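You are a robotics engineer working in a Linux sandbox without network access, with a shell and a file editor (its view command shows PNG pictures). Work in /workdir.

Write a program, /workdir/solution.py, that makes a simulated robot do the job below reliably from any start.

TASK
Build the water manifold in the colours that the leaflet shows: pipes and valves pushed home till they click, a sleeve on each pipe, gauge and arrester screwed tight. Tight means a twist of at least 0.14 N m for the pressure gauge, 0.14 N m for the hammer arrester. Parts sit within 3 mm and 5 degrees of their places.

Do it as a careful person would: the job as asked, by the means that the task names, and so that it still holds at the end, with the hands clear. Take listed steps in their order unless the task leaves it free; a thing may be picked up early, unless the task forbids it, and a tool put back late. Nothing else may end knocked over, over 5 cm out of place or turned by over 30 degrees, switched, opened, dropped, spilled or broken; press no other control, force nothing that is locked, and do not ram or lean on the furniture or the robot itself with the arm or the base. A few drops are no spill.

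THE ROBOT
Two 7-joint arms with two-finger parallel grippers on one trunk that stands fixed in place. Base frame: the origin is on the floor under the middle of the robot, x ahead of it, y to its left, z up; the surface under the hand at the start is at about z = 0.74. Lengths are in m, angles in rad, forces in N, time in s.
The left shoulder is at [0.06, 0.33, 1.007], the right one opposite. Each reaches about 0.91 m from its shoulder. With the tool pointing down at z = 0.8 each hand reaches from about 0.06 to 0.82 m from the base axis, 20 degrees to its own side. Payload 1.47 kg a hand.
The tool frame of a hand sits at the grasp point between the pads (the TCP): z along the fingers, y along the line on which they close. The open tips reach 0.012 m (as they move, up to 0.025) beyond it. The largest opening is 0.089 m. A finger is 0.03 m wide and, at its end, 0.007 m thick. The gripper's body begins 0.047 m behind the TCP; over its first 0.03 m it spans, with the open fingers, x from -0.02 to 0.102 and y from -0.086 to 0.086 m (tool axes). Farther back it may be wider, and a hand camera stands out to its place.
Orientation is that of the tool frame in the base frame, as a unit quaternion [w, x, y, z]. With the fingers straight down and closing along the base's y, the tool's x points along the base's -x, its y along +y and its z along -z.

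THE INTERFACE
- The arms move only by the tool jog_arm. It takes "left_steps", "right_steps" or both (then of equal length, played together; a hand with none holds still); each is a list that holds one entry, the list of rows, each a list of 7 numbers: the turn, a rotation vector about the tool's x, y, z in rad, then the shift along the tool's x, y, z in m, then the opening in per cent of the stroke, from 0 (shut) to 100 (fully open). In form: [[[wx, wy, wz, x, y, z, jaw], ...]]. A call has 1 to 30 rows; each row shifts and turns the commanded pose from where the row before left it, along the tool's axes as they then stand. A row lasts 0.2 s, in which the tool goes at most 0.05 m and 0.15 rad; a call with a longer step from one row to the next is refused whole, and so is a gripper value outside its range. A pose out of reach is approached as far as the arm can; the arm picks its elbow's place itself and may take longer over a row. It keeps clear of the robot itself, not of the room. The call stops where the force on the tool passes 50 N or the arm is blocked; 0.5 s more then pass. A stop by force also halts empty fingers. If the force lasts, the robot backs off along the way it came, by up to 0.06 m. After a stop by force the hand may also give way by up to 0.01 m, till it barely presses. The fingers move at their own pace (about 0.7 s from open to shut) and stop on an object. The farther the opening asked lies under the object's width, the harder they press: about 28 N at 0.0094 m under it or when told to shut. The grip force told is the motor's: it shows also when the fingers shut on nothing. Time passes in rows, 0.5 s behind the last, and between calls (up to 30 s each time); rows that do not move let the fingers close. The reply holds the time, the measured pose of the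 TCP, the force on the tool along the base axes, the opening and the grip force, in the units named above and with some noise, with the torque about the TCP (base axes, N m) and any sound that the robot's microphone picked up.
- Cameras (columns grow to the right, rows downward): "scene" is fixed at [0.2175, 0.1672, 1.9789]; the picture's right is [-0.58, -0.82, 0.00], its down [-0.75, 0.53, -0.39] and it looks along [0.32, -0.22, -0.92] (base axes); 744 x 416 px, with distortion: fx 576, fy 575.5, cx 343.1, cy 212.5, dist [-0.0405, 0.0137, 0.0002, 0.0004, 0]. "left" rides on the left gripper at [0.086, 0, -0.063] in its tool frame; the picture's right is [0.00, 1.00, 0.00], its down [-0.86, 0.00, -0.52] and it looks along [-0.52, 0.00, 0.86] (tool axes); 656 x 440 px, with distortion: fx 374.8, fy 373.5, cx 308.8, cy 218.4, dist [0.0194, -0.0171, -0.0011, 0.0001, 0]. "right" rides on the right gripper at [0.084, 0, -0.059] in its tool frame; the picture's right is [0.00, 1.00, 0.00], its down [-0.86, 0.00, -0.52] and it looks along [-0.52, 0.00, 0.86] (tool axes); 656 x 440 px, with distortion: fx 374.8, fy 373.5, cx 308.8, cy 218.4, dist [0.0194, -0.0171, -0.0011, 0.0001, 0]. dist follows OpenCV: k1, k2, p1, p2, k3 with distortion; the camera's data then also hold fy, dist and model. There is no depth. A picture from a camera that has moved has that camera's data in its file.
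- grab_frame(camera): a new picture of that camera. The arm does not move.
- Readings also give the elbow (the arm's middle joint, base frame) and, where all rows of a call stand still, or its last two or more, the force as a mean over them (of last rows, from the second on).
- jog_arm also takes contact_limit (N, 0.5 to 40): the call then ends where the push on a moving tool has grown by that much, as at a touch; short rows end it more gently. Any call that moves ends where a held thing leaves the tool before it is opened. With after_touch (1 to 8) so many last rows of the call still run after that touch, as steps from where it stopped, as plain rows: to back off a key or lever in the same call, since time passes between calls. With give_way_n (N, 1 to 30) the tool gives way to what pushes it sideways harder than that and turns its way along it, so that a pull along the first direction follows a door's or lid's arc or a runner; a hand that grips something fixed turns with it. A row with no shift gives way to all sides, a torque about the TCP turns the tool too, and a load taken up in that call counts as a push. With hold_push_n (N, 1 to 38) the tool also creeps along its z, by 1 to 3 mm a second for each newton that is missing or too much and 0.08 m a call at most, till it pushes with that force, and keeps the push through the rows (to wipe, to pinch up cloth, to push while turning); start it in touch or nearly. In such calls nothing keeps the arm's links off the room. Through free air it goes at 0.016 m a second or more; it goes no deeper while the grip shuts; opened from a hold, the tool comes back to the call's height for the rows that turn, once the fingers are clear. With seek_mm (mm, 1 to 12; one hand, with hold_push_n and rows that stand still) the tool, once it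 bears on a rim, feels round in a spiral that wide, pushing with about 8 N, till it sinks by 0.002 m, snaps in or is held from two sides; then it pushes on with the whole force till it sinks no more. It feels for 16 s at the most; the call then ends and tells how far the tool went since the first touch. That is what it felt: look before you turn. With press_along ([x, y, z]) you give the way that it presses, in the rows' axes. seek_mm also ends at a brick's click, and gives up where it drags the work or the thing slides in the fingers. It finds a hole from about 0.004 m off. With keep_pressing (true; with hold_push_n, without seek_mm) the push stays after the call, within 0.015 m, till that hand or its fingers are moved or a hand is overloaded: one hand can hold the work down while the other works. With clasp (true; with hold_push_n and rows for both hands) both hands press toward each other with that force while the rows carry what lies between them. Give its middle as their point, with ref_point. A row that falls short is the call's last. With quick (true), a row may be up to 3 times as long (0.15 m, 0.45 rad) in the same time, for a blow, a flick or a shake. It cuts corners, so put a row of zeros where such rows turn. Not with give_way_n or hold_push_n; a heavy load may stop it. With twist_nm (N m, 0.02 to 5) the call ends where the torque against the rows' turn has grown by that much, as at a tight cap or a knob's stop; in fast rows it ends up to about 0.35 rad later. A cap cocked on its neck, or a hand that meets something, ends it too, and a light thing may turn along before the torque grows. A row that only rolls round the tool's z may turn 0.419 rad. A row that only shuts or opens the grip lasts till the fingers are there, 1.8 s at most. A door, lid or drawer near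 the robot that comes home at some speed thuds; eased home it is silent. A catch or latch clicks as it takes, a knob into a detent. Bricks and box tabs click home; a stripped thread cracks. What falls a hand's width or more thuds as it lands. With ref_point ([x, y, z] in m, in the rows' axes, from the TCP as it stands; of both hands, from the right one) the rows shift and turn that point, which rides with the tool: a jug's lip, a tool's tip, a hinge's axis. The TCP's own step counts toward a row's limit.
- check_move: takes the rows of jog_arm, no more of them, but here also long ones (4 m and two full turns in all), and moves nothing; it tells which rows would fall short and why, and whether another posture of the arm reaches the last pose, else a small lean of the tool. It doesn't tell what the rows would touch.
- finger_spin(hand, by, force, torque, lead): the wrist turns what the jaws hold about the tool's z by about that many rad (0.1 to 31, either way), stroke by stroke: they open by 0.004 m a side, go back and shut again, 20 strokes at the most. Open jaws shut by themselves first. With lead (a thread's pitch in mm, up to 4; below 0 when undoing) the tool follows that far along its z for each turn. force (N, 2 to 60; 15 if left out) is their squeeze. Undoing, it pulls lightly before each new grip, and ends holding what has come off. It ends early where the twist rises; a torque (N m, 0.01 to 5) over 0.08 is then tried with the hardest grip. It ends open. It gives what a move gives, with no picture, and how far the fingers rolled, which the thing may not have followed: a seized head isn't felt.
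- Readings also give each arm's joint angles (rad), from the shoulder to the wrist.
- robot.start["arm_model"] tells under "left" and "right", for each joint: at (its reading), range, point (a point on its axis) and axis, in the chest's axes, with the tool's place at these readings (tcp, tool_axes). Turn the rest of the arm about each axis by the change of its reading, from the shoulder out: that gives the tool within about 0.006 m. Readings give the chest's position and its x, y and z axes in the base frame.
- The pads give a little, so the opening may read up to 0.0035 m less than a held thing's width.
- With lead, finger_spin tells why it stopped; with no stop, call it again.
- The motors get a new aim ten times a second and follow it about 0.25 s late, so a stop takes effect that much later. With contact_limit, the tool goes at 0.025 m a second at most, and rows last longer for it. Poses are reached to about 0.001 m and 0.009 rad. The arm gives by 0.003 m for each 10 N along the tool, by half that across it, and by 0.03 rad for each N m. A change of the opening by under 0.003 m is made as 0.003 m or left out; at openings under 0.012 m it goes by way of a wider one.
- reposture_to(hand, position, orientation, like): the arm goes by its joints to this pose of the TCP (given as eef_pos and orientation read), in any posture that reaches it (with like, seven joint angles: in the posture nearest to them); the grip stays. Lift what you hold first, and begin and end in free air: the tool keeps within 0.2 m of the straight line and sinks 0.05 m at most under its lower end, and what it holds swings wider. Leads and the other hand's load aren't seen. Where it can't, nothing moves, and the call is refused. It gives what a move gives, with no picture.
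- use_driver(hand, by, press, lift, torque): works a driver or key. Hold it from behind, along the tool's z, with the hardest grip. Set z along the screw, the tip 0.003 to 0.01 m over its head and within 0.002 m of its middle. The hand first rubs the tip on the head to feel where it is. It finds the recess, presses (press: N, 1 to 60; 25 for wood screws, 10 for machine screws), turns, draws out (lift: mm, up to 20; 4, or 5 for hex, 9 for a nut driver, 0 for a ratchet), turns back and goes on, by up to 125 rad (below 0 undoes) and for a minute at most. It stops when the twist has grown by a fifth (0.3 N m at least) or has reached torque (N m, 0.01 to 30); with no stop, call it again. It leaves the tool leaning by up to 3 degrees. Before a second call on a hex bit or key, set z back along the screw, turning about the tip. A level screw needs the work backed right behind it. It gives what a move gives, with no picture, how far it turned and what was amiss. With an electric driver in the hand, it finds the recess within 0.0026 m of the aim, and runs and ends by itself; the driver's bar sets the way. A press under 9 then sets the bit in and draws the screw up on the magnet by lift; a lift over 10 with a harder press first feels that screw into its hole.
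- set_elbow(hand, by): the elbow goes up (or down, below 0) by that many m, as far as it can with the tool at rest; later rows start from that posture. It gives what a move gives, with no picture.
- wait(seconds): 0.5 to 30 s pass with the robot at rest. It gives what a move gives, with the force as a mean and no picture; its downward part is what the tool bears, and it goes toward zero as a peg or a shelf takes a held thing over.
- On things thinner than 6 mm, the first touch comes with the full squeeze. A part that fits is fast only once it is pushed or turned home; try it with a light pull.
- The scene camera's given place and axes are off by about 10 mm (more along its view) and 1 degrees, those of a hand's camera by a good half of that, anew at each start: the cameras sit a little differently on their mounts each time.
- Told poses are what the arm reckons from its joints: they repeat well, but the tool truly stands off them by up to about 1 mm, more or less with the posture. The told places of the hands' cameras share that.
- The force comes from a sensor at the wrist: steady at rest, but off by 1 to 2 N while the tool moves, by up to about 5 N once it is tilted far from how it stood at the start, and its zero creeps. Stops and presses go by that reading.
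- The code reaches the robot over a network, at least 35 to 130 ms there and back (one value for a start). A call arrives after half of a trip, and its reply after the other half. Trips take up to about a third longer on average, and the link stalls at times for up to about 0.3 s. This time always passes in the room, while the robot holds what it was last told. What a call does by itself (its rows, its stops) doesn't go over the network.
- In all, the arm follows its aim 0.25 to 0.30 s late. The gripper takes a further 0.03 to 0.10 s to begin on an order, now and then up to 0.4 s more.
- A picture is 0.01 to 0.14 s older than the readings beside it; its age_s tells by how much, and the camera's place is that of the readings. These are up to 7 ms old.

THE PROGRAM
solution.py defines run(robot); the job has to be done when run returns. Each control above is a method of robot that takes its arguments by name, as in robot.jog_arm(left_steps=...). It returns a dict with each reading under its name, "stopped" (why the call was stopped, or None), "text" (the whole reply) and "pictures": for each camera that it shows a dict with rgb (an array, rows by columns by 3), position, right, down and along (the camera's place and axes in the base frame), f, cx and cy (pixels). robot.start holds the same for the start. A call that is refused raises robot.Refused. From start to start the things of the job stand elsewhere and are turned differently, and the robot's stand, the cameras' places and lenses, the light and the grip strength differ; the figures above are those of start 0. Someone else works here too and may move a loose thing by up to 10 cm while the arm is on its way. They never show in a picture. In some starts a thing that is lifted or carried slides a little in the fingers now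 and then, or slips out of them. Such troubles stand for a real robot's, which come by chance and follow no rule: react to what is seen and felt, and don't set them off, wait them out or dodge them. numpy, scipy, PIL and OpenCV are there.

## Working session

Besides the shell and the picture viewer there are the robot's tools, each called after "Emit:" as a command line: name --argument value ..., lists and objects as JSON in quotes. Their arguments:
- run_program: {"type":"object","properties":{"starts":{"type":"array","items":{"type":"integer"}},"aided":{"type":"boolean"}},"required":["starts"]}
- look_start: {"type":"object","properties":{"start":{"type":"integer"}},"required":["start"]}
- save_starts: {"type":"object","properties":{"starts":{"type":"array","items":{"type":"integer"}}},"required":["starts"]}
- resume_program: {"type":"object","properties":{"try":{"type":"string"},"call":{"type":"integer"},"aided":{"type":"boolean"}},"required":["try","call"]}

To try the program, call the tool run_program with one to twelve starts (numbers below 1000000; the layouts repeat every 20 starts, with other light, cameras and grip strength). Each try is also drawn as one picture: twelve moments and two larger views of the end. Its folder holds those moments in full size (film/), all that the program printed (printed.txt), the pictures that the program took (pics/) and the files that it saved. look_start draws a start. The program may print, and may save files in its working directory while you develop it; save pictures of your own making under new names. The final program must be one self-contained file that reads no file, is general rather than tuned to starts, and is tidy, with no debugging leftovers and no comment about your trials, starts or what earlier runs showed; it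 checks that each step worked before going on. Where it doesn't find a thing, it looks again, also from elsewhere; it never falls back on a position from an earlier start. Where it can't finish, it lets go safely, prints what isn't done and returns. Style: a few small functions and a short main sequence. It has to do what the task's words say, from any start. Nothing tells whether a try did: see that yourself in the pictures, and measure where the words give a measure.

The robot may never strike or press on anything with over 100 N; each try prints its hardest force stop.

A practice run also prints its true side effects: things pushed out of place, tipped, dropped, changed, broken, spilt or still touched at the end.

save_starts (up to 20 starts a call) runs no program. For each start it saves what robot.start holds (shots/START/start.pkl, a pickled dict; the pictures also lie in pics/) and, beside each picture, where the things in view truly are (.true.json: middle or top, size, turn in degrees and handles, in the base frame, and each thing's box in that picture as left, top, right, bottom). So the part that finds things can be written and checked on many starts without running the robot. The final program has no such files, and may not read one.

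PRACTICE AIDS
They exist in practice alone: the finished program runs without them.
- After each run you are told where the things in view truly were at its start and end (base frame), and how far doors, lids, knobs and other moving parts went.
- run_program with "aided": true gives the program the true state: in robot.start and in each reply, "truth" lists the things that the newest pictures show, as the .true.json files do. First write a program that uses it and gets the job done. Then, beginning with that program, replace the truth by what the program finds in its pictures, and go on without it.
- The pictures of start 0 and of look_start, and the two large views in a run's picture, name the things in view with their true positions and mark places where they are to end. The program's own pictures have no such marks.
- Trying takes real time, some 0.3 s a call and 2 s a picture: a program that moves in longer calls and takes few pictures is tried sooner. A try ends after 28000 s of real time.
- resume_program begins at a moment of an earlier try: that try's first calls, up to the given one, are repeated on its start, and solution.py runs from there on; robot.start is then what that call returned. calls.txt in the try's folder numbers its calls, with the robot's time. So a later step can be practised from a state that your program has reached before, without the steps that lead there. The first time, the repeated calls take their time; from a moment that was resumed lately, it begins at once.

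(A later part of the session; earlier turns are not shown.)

```bash
cd /workdir; cat /tmp/bash_jobs.1000/5243efe42549/stdout | tail -50; wc -l src/*.py
```

```text
12 EX [6.8  0.68 1.35] 89s calls 602 leeway [12. 27.] short [] gLS(45,-45)2.7 gRF(0,0)0.0 aLL(20,20)3.4 aRS(-30,60)1.9 aRF(0,0)0.0 vRS(-30,60)2.5 vLF(0,0)0.3 vRS(-30,60)2.5 vLF(0,0)0.4 vRS(-30,60)2.5 vLF(10,10)0.6 vLS(-30,60)2.3 vRF(-10,-10)0.4 vRS(-30,60)2.5 vLF(0,0)0.4 vRS(-30,60)2.5 vLF(0,0)0.6 **The manifold is built.**
14 EX [6.6  0.41 0.81] 93s calls 614 leeway [11. 27.] short [] gLF(0,0)0.1 aLL(-10,-10)5.5 aLS(-30,60)2.0 aRF(0,0)0.2 vRS(45,-45)2.5 vLF(0,0)0.4 vRL(-10,-10)3.9 vLS(-30,60)2.5 vLF(0,0)0.6 vRS(-30,60)2.5 vLF(10,10)0.7 vRS(-30,60)2.3 vLF(0,0)0.3 vRL(0,0)3.6 vRS(-30,60)2.2 vLF(0,0)0.4 vRS(-30,60)2.4 vLF(0,0)0.4 **The manifold is built.**
15 EX [7.86 0.57 1.04] 104s calls 656 leeway [12. 27.] short [] DRAW[0.02 0.02 0.  ] vLL(30,31)4.6 gLF(0,0)0.0 aRS(45,-45)2.2 aRF(0,0)0.1 vLS(-30,60)2.3 vLF(0,0)0.4 vRS(-30,60)2.6 vLF(0,0)0.4 vRL(0,0)3.6 vRS(-30,60)2.4 vLF(10,10)0.6 vLS(-30,60)2.1 vRF(-10,-10)0.4 vRL(-30,-30)4.2 vLS(-30,60)2.3 vRF(0,0)0.5 vRL(0,0)4.3 vLS(45,-45)2.3 vRF(0,0)0.4 **The manifold is built.**
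17 EX [7.22 0.4  0.78] 104s calls 633 leeway [13. 27.] short [] gLS(20,20)1.5 gRF(0,0)0.0 aLL(0,0)3.2 aLS(45,-45)1.9 aRF(0,0)0.0 vRS(45,-45)2.2 vLF(0,0)0.3 vRS(45,-45)2.4 vLF(0,0)0.5 vRL(0,0)3.8 vRS(-30,60)2.5 vLF(-10,-10)0.7 vLS(45,-45)2.3 vLF(0,0)0.3 vRL(0,0)3.5 vRS(-30,60)2.2 vLF(0,0)0.4 vRS(-30,60)2.5 vLF(-10,-10)0.6 **The manifold is built.**
7 EX [7.4  0.35 0.76] 121s calls 676 leeway [13. 27.] short [] gLS(0,0)1.3 gRF(0,0)0.0 aLS(45,-45)3.0 aRF(0,0)0.6 vRL(10,10)3.6 vRS(-30,60)2.3 vLF(10,10)0.5 vRL(0,0)4.0 vLS(-30,60)2.7 vRF(-20,-20)0.9 vRL(0,0)3.9 vRS(-30,60)2.6 vRF(10,10)0.8 vLL(-30,-30)4.5 vRS(-30,60)2.2 vLF(0,0)0.3 vRL(10,0)4.4 vLS(45,-45)2.3 vRF(0,0)0.4 vRS(45,-45)2.3 vRF(0,0)0.5 **The manifold is built.**
2 EX [7.05 0.45 0.82] 100s calls 637 leeway [12. 27.] short [] gRL(-30,60)3.6 gRS(-30,60)1.8 gRF(0,0)0.0 aLL(-10,-10)3.1 aLS(-30,60)1.8 aRF(0,0)0.0 vRS(-30,60)2.3 vLF(10,10)0.4 vRS(-30,60)2.4 vLF(10,10)0.6 vRL(45,45)4.3 vRS(-30,60)2.4 vRF(0,0)0.6 vRS(-30,60)2.4 vLF(0,0)0.3 vRS(-30,60)2.8 vLF(0,0)0.4 vRS(30,-60)3.9 vRF(0,0)0.4 **The manifold is built.**
3 EX [7.61 0.66 1.33] 93s calls 655 leeway [12. 27.] short [] sRS(10,10)1.7 gLS(10,10)1.4 gRF(0,0)0.0 aLL(30,30)4.6 aLS(45,-45)1.9 aRF(0,0)0.1 vRL(0,0)3.7 vRS(45,-45)2.3 vLF(-10,-10)0.5 vRS(-30,60)2.7 vLF(10,10)0.6 vRS(30,-60)5.1 vRF(10,10)0.6 vLS(-30,60)2.5 vLF(0,0)0.3 vRS(-30,60)2.8 vLF(0,0)0.5 vRL(0,0)3.6 vRS(-30,60)2.3 vLF(0,0)0.5 **The manifold is built.**
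6 EX [6.75 0.38 0.75] 97s calls 639 leeway [14. 27.] short [] DRAW[0.12  0.    0.  ] aRL(10,10)3.2 vRL(20,20)3.7 gLF(0,0)0.3 aRS(-30,60)1.9 aRF(0,0)0.0 vRS(-30,60)2.2 vLF(0,0)0.3 vLL(-10,-10)3.8 vLS(45,-45)2.4 vLF(10,10)0.6 vRS(-30,60)2.9 vRF(0,0)0.6 vRS(-30,60)2.2 vLF(0,0)0.3 vRS(-30,60)2.5 vLF(0,0)0.4 vRS(-30,60)2.7 vLF(0,0)0.4 **The manifold is built.**
8 EX [6.96 0.71 1.35] 63s calls 588 leeway [ 6. 18.] short [] sLS(10,10)1.8 gLF(0,0)0.1 aLS(30,-60)2.4 aRF(0,0)0.0 vRS(-30,60)2.3 vLF(0,0)0.3 vRS(-30,64)2.6 vLF(0,0)0.6 vRS(-30,60)2.6 vLF(10,10)0.6 vLS(-30,60)2.4 vRF(-10,-10)0.4 vRS(-30,60)2.3 vLF(0,0)0.4 vRS(-30,60)2.3 vLF(0,0)0.4 **The manifold is built.**
9 EX [6.52 0.39 0.83] 74s calls 607 leeway [14. 18.] short [] vRL(30,30)4.3 gLF(0,0)0.3 aLS(-30,60)3.6 aRF(0,0)0.0 sLS(45,45)3.2 vRS(-30,60)2.1 vLF(0,0)0.3 vLS(45,-45)2.3 vLF(0,0)0.4 vRS(45,-45)2.5 vLF(-10,-10)0.7 vRS(45,-45)2.4 vLF(0,0)0.3 vRS(-30,60)2.3 vLF(0,0)0.4 vRS(-30,60)2.3 vLF(0,0)0.4 **The manifold is built.**
10 EX [7.62 0.35 0.72] 126s calls 655 leeway [14. 27.] short [] sLS(10,10)3.7 gLS(10,10)1.3 gRF(0,0)0.0 aLL(-30,-30)5.4 aLS(-30,60)1.9 aRF(0,0)0.0 vRL(10,10)3.7 vRS(-30,60)2.3 vLF(10,10)0.4 vRS(-30,60)2.8 vLF(10,10)0.6 vRS(-30,60)3.1 vRF(0,0)0.6 vRS(-30,60)2.9 vLF(0,0)0.3 vRL(0,0)3.5 vRS(-30,60)2.3 vLF(0,0)0.4 vRL(-20,-20)3.9 vRS(45,-45)2.4 vRF(0,0)0.5 **The manifold is built.**
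11 EX [5.98 0.34 0.73] 69s calls 598 leeway [13. 27.] short [] gLF(0,0)0.1 aLL(-20,-20)3.6 aRS(-30,60)1.9 aRF(0,0)0.0 vRS(-30,60)2.4 vLF(0,0)0.3 vRS(45,-45)2.7 vLF(-10,-10)0.7 vRS(-30,60)2.4 vLF(10,10)0.6 vLS(45,-45)2.4 vLF(0,0)0.3 vRS(-30,60)2.3 vLF(0,0)0.4 vRS(-30,60)2.4 vLF(0,0)0.4 **The manifold is built.**
13 EX [6.92 0.48 1.  ] 82s calls 627 leeway [14. 27.] short [] vRL(20,20)4.1 gLS(20,20)1.5 gLF(0,0)0.1 aLS(-30,60)2.3 aRF(0,0)0.3 vRS(-30,60)2.2 vLF(0,0)0.3 vRL(0,0)3.7 vRS(-30,60)2.5 vLF(10,10)0.6 vRS(-30,60)2.5 vLF(10,10)0.6 vRS(-30,60)2.2 vLF(0,0)0.3 vRS(-30,60)2.9 vLF(0,0)0.4 vLS(60,-30)2.5 vLF(0,0)0.5 **The manifold is built.**
16 EX [6.57 0.51 0.94] 74s calls 596 leeway [13. 27.] short [] gRF(0,0)0.4 aLS(-30,60)2.3 aRF(0,0)0.0 vRS(-30,60)2.5 vLF(0,0)0.3 vRS(-30,60)2.8 vLF(10,10)0.6 vRS(-30,60)2.5 vLF(10,10)0.6 vRS(-30,60)2.5 vLF(0,0)0.3 vRL(-20,-20)3.7 vLS(-30,60)2.3 vRF(0,0)0.5 vRS(-30,60)2.5 vLF(0,0)0.4 **The manifold is built.**
18 EX [7.56 0.38 1.  ] 97s calls 624 leeway [11. 27.] short [] gRF(0,0)1.3 aLL(0,0)3.1 aLS(45,-45)1.9 aRF(0,0)0.0 vRL(-10,-10)3.7 vRS(45,-45)2.3 vLF(-10,-10)0.4 vRS(-30,62)2.7 vLF(10,10)0.6 vRL(-20,-20)4.0 vLS(-30,60)2.5 vRF(0,0)0.6 vRS(-30,60)2.2 vRF(0,0)0.3 vRS(-30,60)2.3 vLF(0,0)0.4 vRS(-30,60)2.3 vLF(0,0)0.5 **The manifold is built.**
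19 EX [8.4  0.77 1.12] 102s calls 636 leeway [14. 27.] short [] gLS(-10,42)1.7 gRF(0,0)0.0 aLL(0,0)3.2 aRS(-30,60)1.9 aRF(0,0)0.1 vRL(0,0)4.2 vRS(45,-45)2.3 vRF(10,10)0.5 vRL(0,0)3.7 vRS(-30,60)2.4 vRF(0,0)0.6 vRS(60,-30)2.5 vRF(0,0)0.5 vRS(-30,60)2.2 vRF(0,0)0.3 vRL(0,0)4.6 vLS(45,-45)2.3 vLF(0,0)0.5 vRS(-30,60)2.4 vRF(0,0)0.6 **The manifold is built.**
0 EX [8.56 0.48 1.01] 92s calls 604 leeway [14. 27.] short [] gLS(10,10)1.3 gRF(0,0)0.0 aLS(-30,60)3.9 aRF(0,0)0.0 vRL(10,10)4.0 vRS(-30,60)2.3 vRF(0,0)0.4 vRS(-30,60)2.7 vRF(0,0)0.6 vRL(0,0)3.8 vRS(-30,60)2.4 vRF(0,0)0.6 vRS(-30,60)2.3 vRF(0,0)0.3 vRS(-30,60)2.5 vRF(0,0)0.6 vRS(-30,60)2.6 vRF(0,0)0.6 **The manifold is built.**
1 EX [6.65 0.76 1.48] 82s calls 574 leeway [12. 27.] short [] vRL(10,0)4.3 gRF(0,0)0.1 aLS(30,-60)2.2 aRF(0,0)0.0 vRS(-30,60)2.7 vRF(-10,-10)0.4 vRL(0,0)3.7 vRS(-30,60)2.4 vRF(0,0)0.6 vRS(-30,60)2.5 vRF(0,0)0.6 vLS(45,-45)2.1 vLF(0,0)0.3 vLS(-30,60)2.5 vLF(0,0)0.6 vRF(-10,-10)0.8 **The manifold is built.**
4 EX [7.74 0.36 0.74] 100s calls 635 leeway [14. 27.] short [] sLS(20,20)2.0 vLL(20,0)6.0 gRF(0,0)0.1 aLS(45,-45)2.0 aRF(0,0)0.0 vRS(-30,60)2.2 vLF(10,10)0.4 vRL(0,0)3.8 vRS(-30,60)2.4 vLF(10,10)0.6 vRS(45,-45)2.8 vRF(0,0)0.6 vRL(-10,-10)3.5 vRS(45,-45)2.1 vLF(0,0)0.3 vRS(-30,60)2.5 vLF(0,0)0.4 vRS(-30,60)2.4 vLF(0,0)0.5 **The manifold is built.**
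5 EX [5.21 0.46 0.86] 83s calls 617 leeway [14. 15.] short [] sLS(10,10)1.9 gLL(-30,60)4.1 gRS(-30,60)2.1 gRF(0,0)0.3 aLS(45,-45)2.6 aRF(0,0)0.2 vLL(10,10)5.4 vRS(-30,60)2.2 vLF(0,0)0.3 vLS(-30,60)2.5 vLF(0,0)0.6 vRS(-30,60)2.4 vLF(10,10)0.6 vRS(-30,60)2.3 vLF(0,0)0.3 vRS(-30,60)2.4 vLF(0,0)0.4 vRS(-30,60)2.4 **blue valve: there is no free way** lost blue valve
   94 src/a_base.py
  169 src/b_arm.py
  137 src/c_picture.py
  101 src/d_shape.py
  116 src/e_models.py
  113 src/f_fit.py
  153 src/g_things.py
  151 src/h_room.py
  151 src/i_plan.py
  192 src/j_skills.py
  304 src/k_job.py
 1681 total
```

```bash
cd /workdir; cat src/a_base.py src/b_arm.py src/c_picture.py src/d_shape.py
```

```text
"""Builds the water manifold shown on the leaflet.

The hand cameras are calibrated on the bench, and every thing is found by fitting its shape to
their pictures. Each part is then looked at again, taken, stood upright in a free spot where that
is needed, fitted and checked.
"""
import itertools
from collections import namedtuple
from functools import cache, cached_property, partial

import cv2
import numpy as np
from scipy.optimize import least_squares
from scipy.sparse.csgraph import dijkstra
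from scipy.spatial.transform import Rotation

TABLE = 0.74
STROKE = 0.089
UP = np.array([0.0, 0.0, 1.0])
RAD = np.pi / 180

# Ranges of hue, saturation and brightness, in pictures that are balanced to a grey bench.
PALETTE = {
    "red": (-25, 15, 0.28, 2, 0.15, 3), "orange": (14, 32, 0.35, 2, 0.2, 3), "copper": (12, 30, 0.22, 2, 0.15, 3),
    "brass": (34, 62, 0.33, 2, 0.12, 3), "yellow": (46, 70, 0.35, 2, 0.2, 3), "green": (95, 175, 0.18, 2, 0.1, 3),
    "blue": (205, 250, 0.32, 2, 0.15, 3), "white": (185, 260, 0.06, 0.3, 0.5, 3),
    "grey": (185, 260, 0.07, 0.35, 0.15, 3), "black": (-90, 450, -1, 0.45, -1, 0.5),
    "wood": (20, 52, 0.09, 0.45, 0.4, 3), "shade": (-90, 450, -1, 2, -1, 0.9)}
MATERIALS = [*PALETTE, "any"]


class Setback(Exception):
    """A step did not work out and has to be tried anew."""


class Refusal(Setback):
    """The robot did not accept a call."""


# ---------------------------------------------------------------- geometry

def unit(v):
    v = np.asarray(v, float)
    return v / np.maximum(np.linalg.norm(v, axis=-1, keepdims=True), 1e-12)


def frame(place=(0, 0, 0), turn=(0, 0, 0)):
    """Poses as 4 x 4 matrices, from their places and rotation vectors."""
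    place, turn = np.broadcast_arrays(np.asarray(place, float), np.asarray(turn, float))
    pose = np.tile(np.eye(4), (*place.shape[:-1], 1, 1))
    pose[..., :3, :3] = Rotation.from_rotvec(turn.reshape(-1, 3).copy()).as_matrix().reshape(*turn.shape, 3)
    pose[..., :3, 3] = place
    return pose


def along(axis, amounts):
    return np.multiply.outer(amounts, np.eye(3)[axis])


def turn_of(matrix):
    return Rotation.from_matrix(matrix[..., :3, :3]).as_rotvec()


def carry(pose, points):
    """Points (N x 3) given in one or many poses, in the frame that holds those poses."""
    return points @ np.swapaxes(pose[..., :3, :3], -1, -2) + pose[..., None, :3, 3]


def raised(pose, height):
    return frame(along(2, height)) @ pose


def gap(a, b):
    return float(np.linalg.norm(a[:3, 3] - b[:3, 3]))


def heading(v):
    return np.arctan2(v[..., 1], v[..., 0])


def leaning(yaw, lean, place=(0, 0, 0)):
    """The tool pointing down, its camera toward yaw, then swung up toward yaw by lean."""
    return frame(place, along(2, yaw)) @ frame(turn=along(1, -lean)) @ frame(turn=(np.pi, 0, 0))


def between(a, b, step):
    """Even steps from one posture to another."""
    return np.linspace(a, b, int(np.ceil(np.abs(b - a).max() / step + 1e-6)) + 1)[1:]


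def finger_reach(opening):
    """How far the finger tips stand beyond the TCP: they swing on links."""
    return np.sqrt(0.055 ** 2 - (opening / 2 - 0.009) ** 2) - 0.0304


# ---------------------------------------------------------------- arms

class Chain:
    """The kinematics of one arm, for many postures at once."""
    EASY = np.array([0, 0, 0, 1.7, 0, 1.0, 0])
    PULL = np.array([0.0, 0.02, 0.3, 0.02, 0.08, 0.02, 0.05])

    def __init__(self, start, hand):
        model = start["arm_model"][hand]
        chest = frame(start["chest position"], turn_of(np.transpose(start["chest axes"])))
        self.at, self.range = np.array(model["at"]), np.array(model["range"])
        self.points = carry(chest, np.array(model["point"]))
        self.axes = unit(np.array(model["axis"]) @ chest[:3, :3].T)
        self.tool = chest @ frame(model["tcp"], turn_of(np.transpose(model["tool_axes"])))
        self.cross = [np.cross(np.eye(3), axis) for axis in self.axes]
        self.sense = np.sign(self.axes[0, 2])

    def forward(self, joints):
        """The tool's poses, and a point on and the direction of every joint's axis."""
        link = np.tile(np.eye(4), (len(joints), 1, 1))
        points, axes = [], []
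        for j, cross in enumerate(self.cross):
            points.append(link[:, :3, :3] @ self.points[j] + link[:, :3, 3])
            axes.append(link[:, :3, :3] @ self.axes[j])
            angle = (joints[:, j] - self.at[j])[:, None, None]
            link[:, :3, :3] = link[:, :3, :3] @ (np.eye(3) + np.sin(angle) * cross
                                                 + (1 - np.cos(angle)) * cross @ cross)
            link[:, :3, 3] = points[-1] - link[:, :3, :3] @ self.points[j]
        return link @ self.tool, np.stack(points, 1), np.stack(axes, 1)

    def follow(self, poses, joints, rounds=20, ease=0):
        """The postures near `joints` that reach the poses, and which of them do."""
        for k in range(rounds):
            tool, points, axes = self.forward(joints)
            miss = np.hstack([poses[:, :3, 3] - tool[:, :3, 3],
                              0.25 * turn_of(poses[:, :3, :3] @ tool[:, :3, :3].transpose(0, 2, 1))])
            rates = np.concatenate([np.cross(axes, tool[:, None, :3, 3] - points), 0.25 * axes], 2)
            jacobian = rates.transpose(0, 2, 1)
            inverse = rates @ np.linalg.inv(jacobian @ rates + (2e-3 if k < rounds - 10 else 1e-4) * np.eye(6))
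            drift = (k < ease) * 2 * self.PULL * (self.EASY - joints)
            step = drift + (inverse @ (miss[..., None] - jacobian @ drift[..., None]))[..., 0]
            step /= np.maximum(1, np.abs(step).max(1, keepdims=True) / 0.4)
            joints = np.clip(joints + step, self.range[:, 0] + 0.12, self.range[:, 1] - 0.12)
        return joints, np.linalg.norm(miss, axis=1) < 4e-4

    def solve(self, poses):
        """An elbow-up posture for each pose and its strain, which is infinite out of reach."""
        away = poses[:, :3, 3] - 0.2 * poses[:, :3, 2] - self.points[0]
        bearing = np.arctan2(away[:, 1], away[:, 0])
        roll = bearing - np.arctan2(-poses[:, 0, 1], poses[:, 1, 1]) - np.pi
        guess = np.tile(self.EASY, (len(poses), 1))
        guess[:, 0] = self.sense * bearing
        guess[:, 6] = self.sense * ((roll + np.pi) % (2 * np.pi) - np.pi)
        joints, reached = self.follow(poses, guess, rounds=40, ease=25)
        return joints, np.where(reached, self.strain(joints), np.inf)

    def lift(self, tools, heights, slant):
        """The tool's poses so much higher, with the wrist leaning in toward the shoulder by `slant` rad for each m."""
        tools = raised(tools, heights)
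        across = np.cross(unit((tools[:, :3, 3] - self.points[0]) * (1, 1, 0)), UP)
        return nudged(tools, np.hstack([0 * across, across * slant * np.reshape(heights, (-1, 1))]))

    def strain(self, joints):
        room = np.minimum(joints - self.range[:, 0], self.range[:, 1] - joints)
        return (((joints - self.EASY) ** 2 * self.PULL).sum(1) + 6 * (np.maximum(0, 0.6 - room) ** 2).sum(1)
                + 3 * np.maximum(0, 0.9 - joints[:, 3]) ** 2 + 3 * np.maximum(0, 0.4 - np.abs(joints[:, 5])) ** 2)


class Arm:
    """One arm with its hand and camera. It keeps the pose that was last commanded."""

    def __init__(self, robot, hand):
        self.robot, self.hand = robot, hand
        self.side = 1 if hand == "left" else -1
        self.chain = Chain(robot.start, hand)
        self.rest = self.chain.solve(leaning(0, 0.3, (0.33, 0.48 * self.side, 1.1))[None])[0][0]
        self.mount_error, self.bench_colour = np.zeros(6), None
        self.held, self.grip, self.told = None, None, ""
        self.read(robot.start)
        self.aim, self.jaw = self.pose, self.opening

    def read(self, reply):
        w, x, y, z = reply[self.hand + "_orientation"]
        self.pose = frame(reply[self.hand + "_eef_pos"], Rotation.from_quat([x, y, z, w]).as_rotvec())
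        self.joints = np.array(reply[self.hand + "_joint angles"])
        self.force = np.array(reply[self.hand + "_wrist_force"])
        self.opening = reply[self.hand + "_opening"]
        self.stretched = "out of reach" in reply["text"]
        self.stopped = bool(reply["stopped"]) or self.stretched
        self.told += reply["text"]

    def call(self, control, **arguments):
        """Works a control of the robot and notices when a held part is gone."""
        try:
            self.read(getattr(self.robot, control)(**arguments))
        except self.robot.Refused as refusal:
            raise Refusal(f"the robot refused: {refusal}")
        if self.stopped:
            self.aim = self.pose
        if self.held and self.opening < 0.006:
            self.held.pose, self.held, self.aim = None, None, self.pose
            raise Setback("it slipped out of the fingers")

    def jog(self, steps, **options):
        jaw = float(np.clip(100 * self.jaw / STROKE, 0, 100))
        self.call("jog_arm", **{self.hand + "_steps": [[[*map(float, step), jaw] for step in steps]]}, **options)

    def move(self, goal, step=0.025, pause=0, **options):
        """Goes straight to the goal; tells whether it got there without a stop."""
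        turn = turn_of(np.linalg.inv(self.aim) @ goal)
        count = int(max(1, np.ceil(gap(self.aim, goal) / step), np.ceil(np.linalg.norm(turn) / 0.1)))
        shift = self.aim[:3, :3].T @ (goal[:3, 3] - self.aim[:3, 3]) / count
        steps = [[*turn / count, *shift @ frame(turn=turn * k / count)[:3, :3]] for k in range(count)]
        steps += [np.zeros(6)] * pause
        for k in range(0, len(steps), 30):
            self.jog(steps[k:k + 30], **options)
            if self.stopped:
                return False
        self.aim = goal
        return True

    def feel_down(self, goal, slowly=0.012):
        """Goes down to the goal, the last of the way slowly; tells whether it met nothing."""
        free = self.aim[2, 3] <= goal[2, 3] + slowly or self.move(raised(goal, slowly), 0.005, contact_limit=4)
        free = free and (not slowly or self.move(goal, 0.0012, contact_limit=3))
        if not free and self.stretched:
            raise Setback("the place is out of reach")
        return free

    def repose(self, joints):
        """Goes to a posture by a straight line in joint space; where that is refused, the tool feels its way."""
        *way, goal = self.chain.forward(between(self.joints, joints, 0.2))[0]
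        x, y, z, w = Rotation.from_matrix(goal[:3, :3]).as_quat().tolist()
        try:
            self.call("reposture_to", hand=self.hand, position=goal[:3, 3].tolist(), orientation=[w, x, y, z],
                      like=joints.tolist())
        except Refusal:
            all(self.move(tool, contact_limit=12) for tool in (*way, goal))
        if self.stopped:
            raise Setback("the arm was stopped on its way")
        self.aim = goal

    def seek_hole(self):
        self.jog(np.zeros((3, 6)), hold_push_n=8, press_along=(-self.pose[2, :3]).tolist(), seek_mm=4)
        self.aim = self.pose

    def bear_down(self, force):
        """Presses harder and harder, yielding sideways, till something snaps or the force is reached."""
        for _ in range(20):
            if "snap" in self.told or self.force[2] > force:
                break
            deeper = np.clip(0.0003 * (force + 5 - self.force[2]), 0.001, 0.005)
            if not self.move(frame((*0.0002 * self.force[:2], -deeper)) @ self.aim, 0.003, pause=1):
                break
        self.move(self.aim, pause=3)

    def set_jaw(self, opening):
        if opening != self.jaw:
            self.jaw = opening
            self.move(self.aim)

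    def look(self, things=()):
        """A new picture, in which the things are accounted for."""
        self.move(self.aim)
        picture = Picture(self.robot.grab_frame(camera=self.hand)["pictures"][self.hand], self)
        for thing in things:
            picture.account_for(thing)
        return picture


# ---------------------------------------------------------------- pictures

class Picture:
    """A hand camera's picture without distortion, and where it was taken from."""

    def __init__(self, shot, arm):
        self.arm, self.tool, self.opening, self.known = arm, arm.pose, arm.opening, []
        self.lens = np.array([[shot["f"], 0, shot["cx"]], [0, shot["fy"], shot["cy"]], [0, 0, 1]])
        self.rgb = cv2.undistort(shot["rgb"], self.lens, np.array(shot["dist"], float))
        self.told = frame(shot["position"], turn_of(np.transpose([shot["right"], shot["down"], shot["along"]])))

    @property
    def camera(self):
        return self.told @ frame(self.arm.mount_error[:3], self.arm.mount_error[3:])

    def project(self, points):
        """The pixels of points in the base frame, and their depths."""
        camera = self.camera
        local = (points - camera[:3, 3]) @ (camera[:3, :3] @ self.lens.T)
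        depth = np.maximum(local[..., 2], 1e-3)
        return local[..., :2] / depth[..., None], depth

    def rays(self, pixels):
        return unit(np.column_stack([pixels, np.ones(len(pixels))]) @ np.linalg.inv(self.lens).T)

    def on_plane(self, pixels, height):
        camera = self.camera
        rays = self.rays(pixels) @ camera[:3, :3].T
        return camera[:3, 3] + rays * ((height - camera[2, 3]) / np.minimum(rays[:, 2:], -0.05))

    @cached_property
    def evidence(self):
        """For each material, how much each pixel speaks for (up to 100) or against it."""
        colours = np.float32(cv2.GaussianBlur(np.float32(self.rgb), (0, 0), 0.6) / self.arm.bench_colour)
        hue, saturation, brightness = cv2.split(cv2.cvtColor(colours, cv2.COLOR_RGB2HSV))
        values = np.array([(hue + 45) % 360 - 45, saturation, brightness])
        maps = np.zeros((len(MATERIALS), *hue.shape), np.int8)
        for layer, ranges in zip(maps, np.reshape([*PALETTE.values()], (-1, 3, 2, 1, 1))):
            inside = np.minimum(values - ranges[:, 0], ranges[:, 1] - values) * [[[30]], [[3000]], [[1200]]]
            layer[:] = np.clip(inside.min(0), -100, 100)
        blue, grey = maps[MATERIALS.index("blue")], maps[MATERIALS.index("grey")]
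        blue[(blue < 0) & (grey > 0)] = 0
        return maps

    @cached_property
    def slopes(self):
        """For each pixel, how the colour changes there: a complex number of size up to 1, at twice the angle."""
        logs = cv2.GaussianBlur(np.log(np.float32(self.rgb) + 15), (0, 0), 1.1)
        change = cv2.Sobel(logs, -1, 1, 0) + 1j * cv2.Sobel(logs, -1, 0, 1)
        strength = (np.abs(change) ** 2).sum(2)
        return np.complex64((change ** 2).sum(2) / (strength + 0.02 + 5 * np.median(strength)))

    @cached_property
    def depth(self):
        """How far the view is free of the fingers and of the things that were accounted for."""
        depth = np.full(self.rgb.shape[:2], -1, np.float32)
        depth[3:-3, 3:-3] = 9
        for prism in finger_shape(self.opening).prisms:
            self.draw(prism, self.tool, depth)
        return depth

    def draw(self, prism, pose, depth):
        """Enters a prism in the depth map; gives the pixels that it covers, with a margin."""
        pixels, depths = self.project(carry(pose, np.vstack([prism.low, prism.high])))
        mask = np.zeros(depth.shape, np.uint8)
        if depths.min() > 0.005:
            hull = cv2.convexHull(np.int32(np.round(pixels)))
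            v, u = np.nonzero(cv2.fillConvexPoly(mask, hull, 1))
            rays, eye = self.rays(np.column_stack([u, v])), np.linalg.inv(pose) @ self.camera
            depth[v, u] = np.minimum(depth[v, u], prism.entry(eye[:3, 3], rays @ eye[:3, :3].T) * rays[:, 2])
            cv2.polylines(mask, [hull], True, 1, 7)
        return np.nonzero(mask)

    def account_for(self, thing):
        """Lets a known thing hide what is behind it and claim the pixels that look like it."""
        if thing.pose is not None and thing not in self.known:
            self.known.append(thing)
            claimed = np.zeros(self.depth.shape, bool)
            for prism in thing.shape.prisms:
                inside = self.draw(prism, thing.pose, self.depth)
                kin = [MATERIALS.index(name) for name in (prism.material, *["white"] * (prism.material == "blue"))]
                claimed[inside] |= self.evidence[(kin, *np.array(inside)[..., None])].max(1) > -50
            self.evidence[:, claimed] = np.minimum(self.evidence[:, claimed], 0)

    def index(self, pixels):
        height, width = self.rgb.shape[:2]
        return (np.int32(np.clip(pixels[..., 1] + 0.5, 0, height - 1)),
                np.int32(np.clip(pixels[..., 0] + 0.5, 0, width - 1)))


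def matched_rays(pictures):
    """Marks that show in two pictures: the two told camera poses and the two rays of each."""
    finder, marks, pairs = cv2.SIFT_create(contrastThreshold=0.008, enable_precise_upscale=True), [], []
    for picture in pictures:
        grey = cv2.cvtColor(picture.rgb, cv2.COLOR_RGB2GRAY)
        lit = cv2.erode(np.uint8(cv2.blur(grey, (7, 7)) > 0.4 * np.median(grey)), np.ones((9, 9)))
        spots, looks = finder.detectAndCompute(grey, lit)
        pixels = np.array([spot.pt for spot in spots])
        marks.append((picture, picture.rays(pixels), picture.on_plane(pixels, TABLE), looks))
    for (one, rays_a, spots_a, looks_a), (two, rays_b, spots_b, looks_b) in itertools.combinations(marks, 2):
        near = np.uint8(np.linalg.norm(spots_a[:, None] - spots_b, axis=2) < 0.05)
        for match in cv2.BFMatcher().knnMatch(looks_a, looks_b, k=2, mask=near):
            if len(match) == 2 and match[0].distance < 0.7 * match[1].distance:
                pairs.append((one.told, two.told, rays_a[match[0].queryIdx], rays_b[match[0].trainIdx]))
    return [np.array(column) for column in zip(*pairs)]


def calibrate(arm, pictures):
    """Finds how the camera sits on its mount: rays to one mark must meet, and the finger tips be in their place."""
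    arm.bench_colour = np.median(np.vstack([picture.rgb[:280:4, ::4] for picture in pictures]), axis=(0, 1))
    poses_a, poses_b, rays_a, rays_b = matched_rays(pictures)

    def misses(error, bench_weight=1):
        first, second = (poses @ frame(error[:3], error[3:]) for poses in (poses_a, poses_b))
        a, b = (first[:, :3, :3] @ rays_a[..., None])[..., 0], (second[:, :3, :3] @ rays_b[..., None])[..., 0]
        base, normal = second[:, :3, 3] - first[:, :3, 3], np.cross(a, b)
        sine = np.linalg.norm(normal, axis=1)
        height = first[:, 2, 3] + a[:, 2] * (np.cross(base, b) * normal).sum(1) / sine ** 2
        return 1000 * np.concatenate([(unit(normal) * base).sum(1), bench_weight * sine * (height - TABLE)])

    def pivoted(turn):
        return np.append(told - frame(turn=turn)[:3, :3] @ seen, turn)

    solve = partial(least_squares, loss="cauchy", x_scale=0.01)
    for scale, bench_weight in ((3, 0), (1, 0), (1, 1), (0.4, 1)):
        arm.mount_error = solve(misses, arm.mount_error, f_scale=scale, args=(bench_weight,)).x
    told, seen = np.median([sight_fingers(picture) for picture in pictures], axis=0)
    arm.mount_error = pivoted(solve(lambda turn: misses(pivoted(turn)), arm.mount_error[3:], f_scale=0.4).x)


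def sight_fingers(picture):
    """The point between the finger tips in the camera's axes: as the robot tells it, and as the picture shows it."""
    tool = settle(tip_shape(picture.opening), picture.tool, [picture], np.diag([0.002, 0.002, 0.001, 0, 0, 0]))[0]
    del picture.depth
    return (np.linalg.inv(picture.told) @ picture.tool)[:3, 3], (np.linalg.inv(picture.camera) @ tool)[:3, 3]


# ---------------------------------------------------------------- shapes

class Prism:
    """A prism along the z of `pose`, in mm: with many sides a cylinder, which `flat` widens to a rounded box."""

    def __init__(self, material, radius, low, high, sides=24, at=(0, 0, 0), turn=(0, 0, 0), flat=(0, 0), weight=1.0,
                 sharp=True):
        self.material, self.sides, self.weight, self.sharp = material, sides, weight, sharp
        self.pose = frame(np.array(at) / 1000, np.array(turn) * RAD)
        angles = 2 * np.pi * np.arange(sides) / sides
        flats = np.column_stack([np.cos(angles), np.sin(angles)])
        ring = (flats + np.roll(flats, 1, 0)) / (1 + np.cos(angles[1])) * radius
        ring += np.sign(ring) * flat
        self.low, self.high = (carry(self.pose, np.column_stack([ring, [z] * sides]) / 1000) for z in (low, high))
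        self.normals = np.vstack([np.column_stack([flats, 0 * angles]), -UP, UP]) @ self.pose[:3, :3].T
        self.offsets = (self.normals * np.vstack([self.low, self.low[0], self.high[0]])).sum(1)

    def entry(self, origins, ways):
        """How many `ways` from its origin each ray enters; infinite where it misses."""
        slope, depth = ways @ self.normals.T + 1e-12, self.offsets - origins @ self.normals.T
        enter = np.where(slope < 0, depth / slope, -np.inf).max(-1)
        return np.where(enter < np.where(slope > 0, depth / slope, np.inf).min(-1), enter, np.inf)

    def skin(self, grain):
        """Rows of point, normal and area, spread over the faces."""
        rows = []
        for k in range(self.sides):
            across, upward = self.low[(k + 1) % self.sides] - self.low[k], self.high[k] - self.low[k]
            points = (self.low[k] + spread(across, grain)[:, None] + spread(upward, grain)).reshape(-1, 3)
            area = np.linalg.norm(np.cross(across, upward)) / len(points)
            rows += [[*point, *self.normals[k], area] for point in points]
        sizes = np.ptp(self.low @ self.pose[:3, :3], axis=0)[:2, None] * self.pose[:3, :2].T
        grid = (spread(sizes[0], grain)[:, None] + spread(sizes[1], grain) - sizes.sum(0) / 2).reshape(-1, 3)
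        area = np.linalg.norm(np.cross(*sizes)) / len(grid)
        for ring, normal in ((self.low, self.normals[-2]), (self.high, self.normals[-1])):
            points = grid + ring.mean(0)
            rows += [[*point, *normal, area] for point in points if np.all(self.normals @ point < self.offsets + 1e-6)]
        return np.array(rows) * [1, 1, 1, 1, 1, 1, self.weight]

    def edges(self, grain):
        """Rows of point, direction, the normals of the two faces that meet, and whether they meet sharply."""
        rows = []
        for k, side in enumerate(self.normals[:-2]):
            after = (k + 1) % self.sides
            for a, b, other, sharp in ((self.low[k], self.low[after], self.normals[-2], self.sharp),
                                       (self.high[k], self.high[after], self.normals[-1], self.sharp),
                                       (self.low[k], self.high[k], self.normals[k - 1], self.sides == 4)):
                rows += [[*point, *unit(b - a), *side, *other, sharp] for point in a + spread(b - a, grain)]
        return np.array(rows)


def spread(span, grain):
    count = int(np.ceil(np.linalg.norm(span) / grain))
    return (np.arange(count)[:, None] + 0.5) / count * span


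class Shape:
    """A rigid thing made of prisms."""
    SIGHTS = unit([[np.cos(2.4 * k) * np.sqrt(1 - z * z), np.sin(2.4 * k) * np.sqrt(1 - z * z), z]
                   for k, z in enumerate(np.linspace(-0.995, 0.995, 200))])

    def __init__(self, prisms, grain=0.003):
        self.prisms, self.grain = prisms, grain
        self.corners = np.vstack([ring for prism in prisms for ring in (prism.low, prism.high)])

    def hidden(self, points, ways):
        """Whether the shape itself stands between the points and an eye that lies `ways` from them."""
        start = points + 20 * ways
        return np.any([prism.entry(start, -ways) < 20 - 5e-5 for prism in self.prisms], axis=0)

    def gather(self, sample):
        rows = [(sample(prism, self.grain), MATERIALS.index(prism.material)) for prism in self.prisms]
        return np.vstack([r for r, _ in rows]), np.concatenate([np.full(len(r), m) for r, m in rows])

    @cached_property
    def skin(self):
        return self.gather(Prism.skin)

    @cached_property
    def edges(self):
        return self.gather(Prism.edges)

    @cached_property
    def shown(self):
        """For each line of sight, the areas (mm2) of those points of the skin that are not hidden."""
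        rows = self.skin[0]
        shown = np.float32(self.SIGHTS @ rows[:, 3:6].T > 0) * rows[:, 6] * 1e6
        for areas, sight in zip(shown, self.SIGHTS):
            areas[areas > 0] *= ~self.hidden(rows[areas > 0, :3], sight)
        return shown

    def outline(self, eye):
        """The visible edges: their points, directions, and materials."""
        rows, materials = self.edges
        ways = unit(eye - rows[:, :3])
        first, second = (ways * rows[:, 6:9]).sum(1) > 0, (ways * rows[:, 9:12]).sum(1) > 0
        keep = np.flatnonzero((first != second) | (first & (rows[:, 12] > 0)))
        keep = keep[~self.hidden(rows[keep, :3] + 2e-4 * ways[keep], ways[keep])]
        return rows[keep, :3], rows[keep, 3:6], materials[keep]
```

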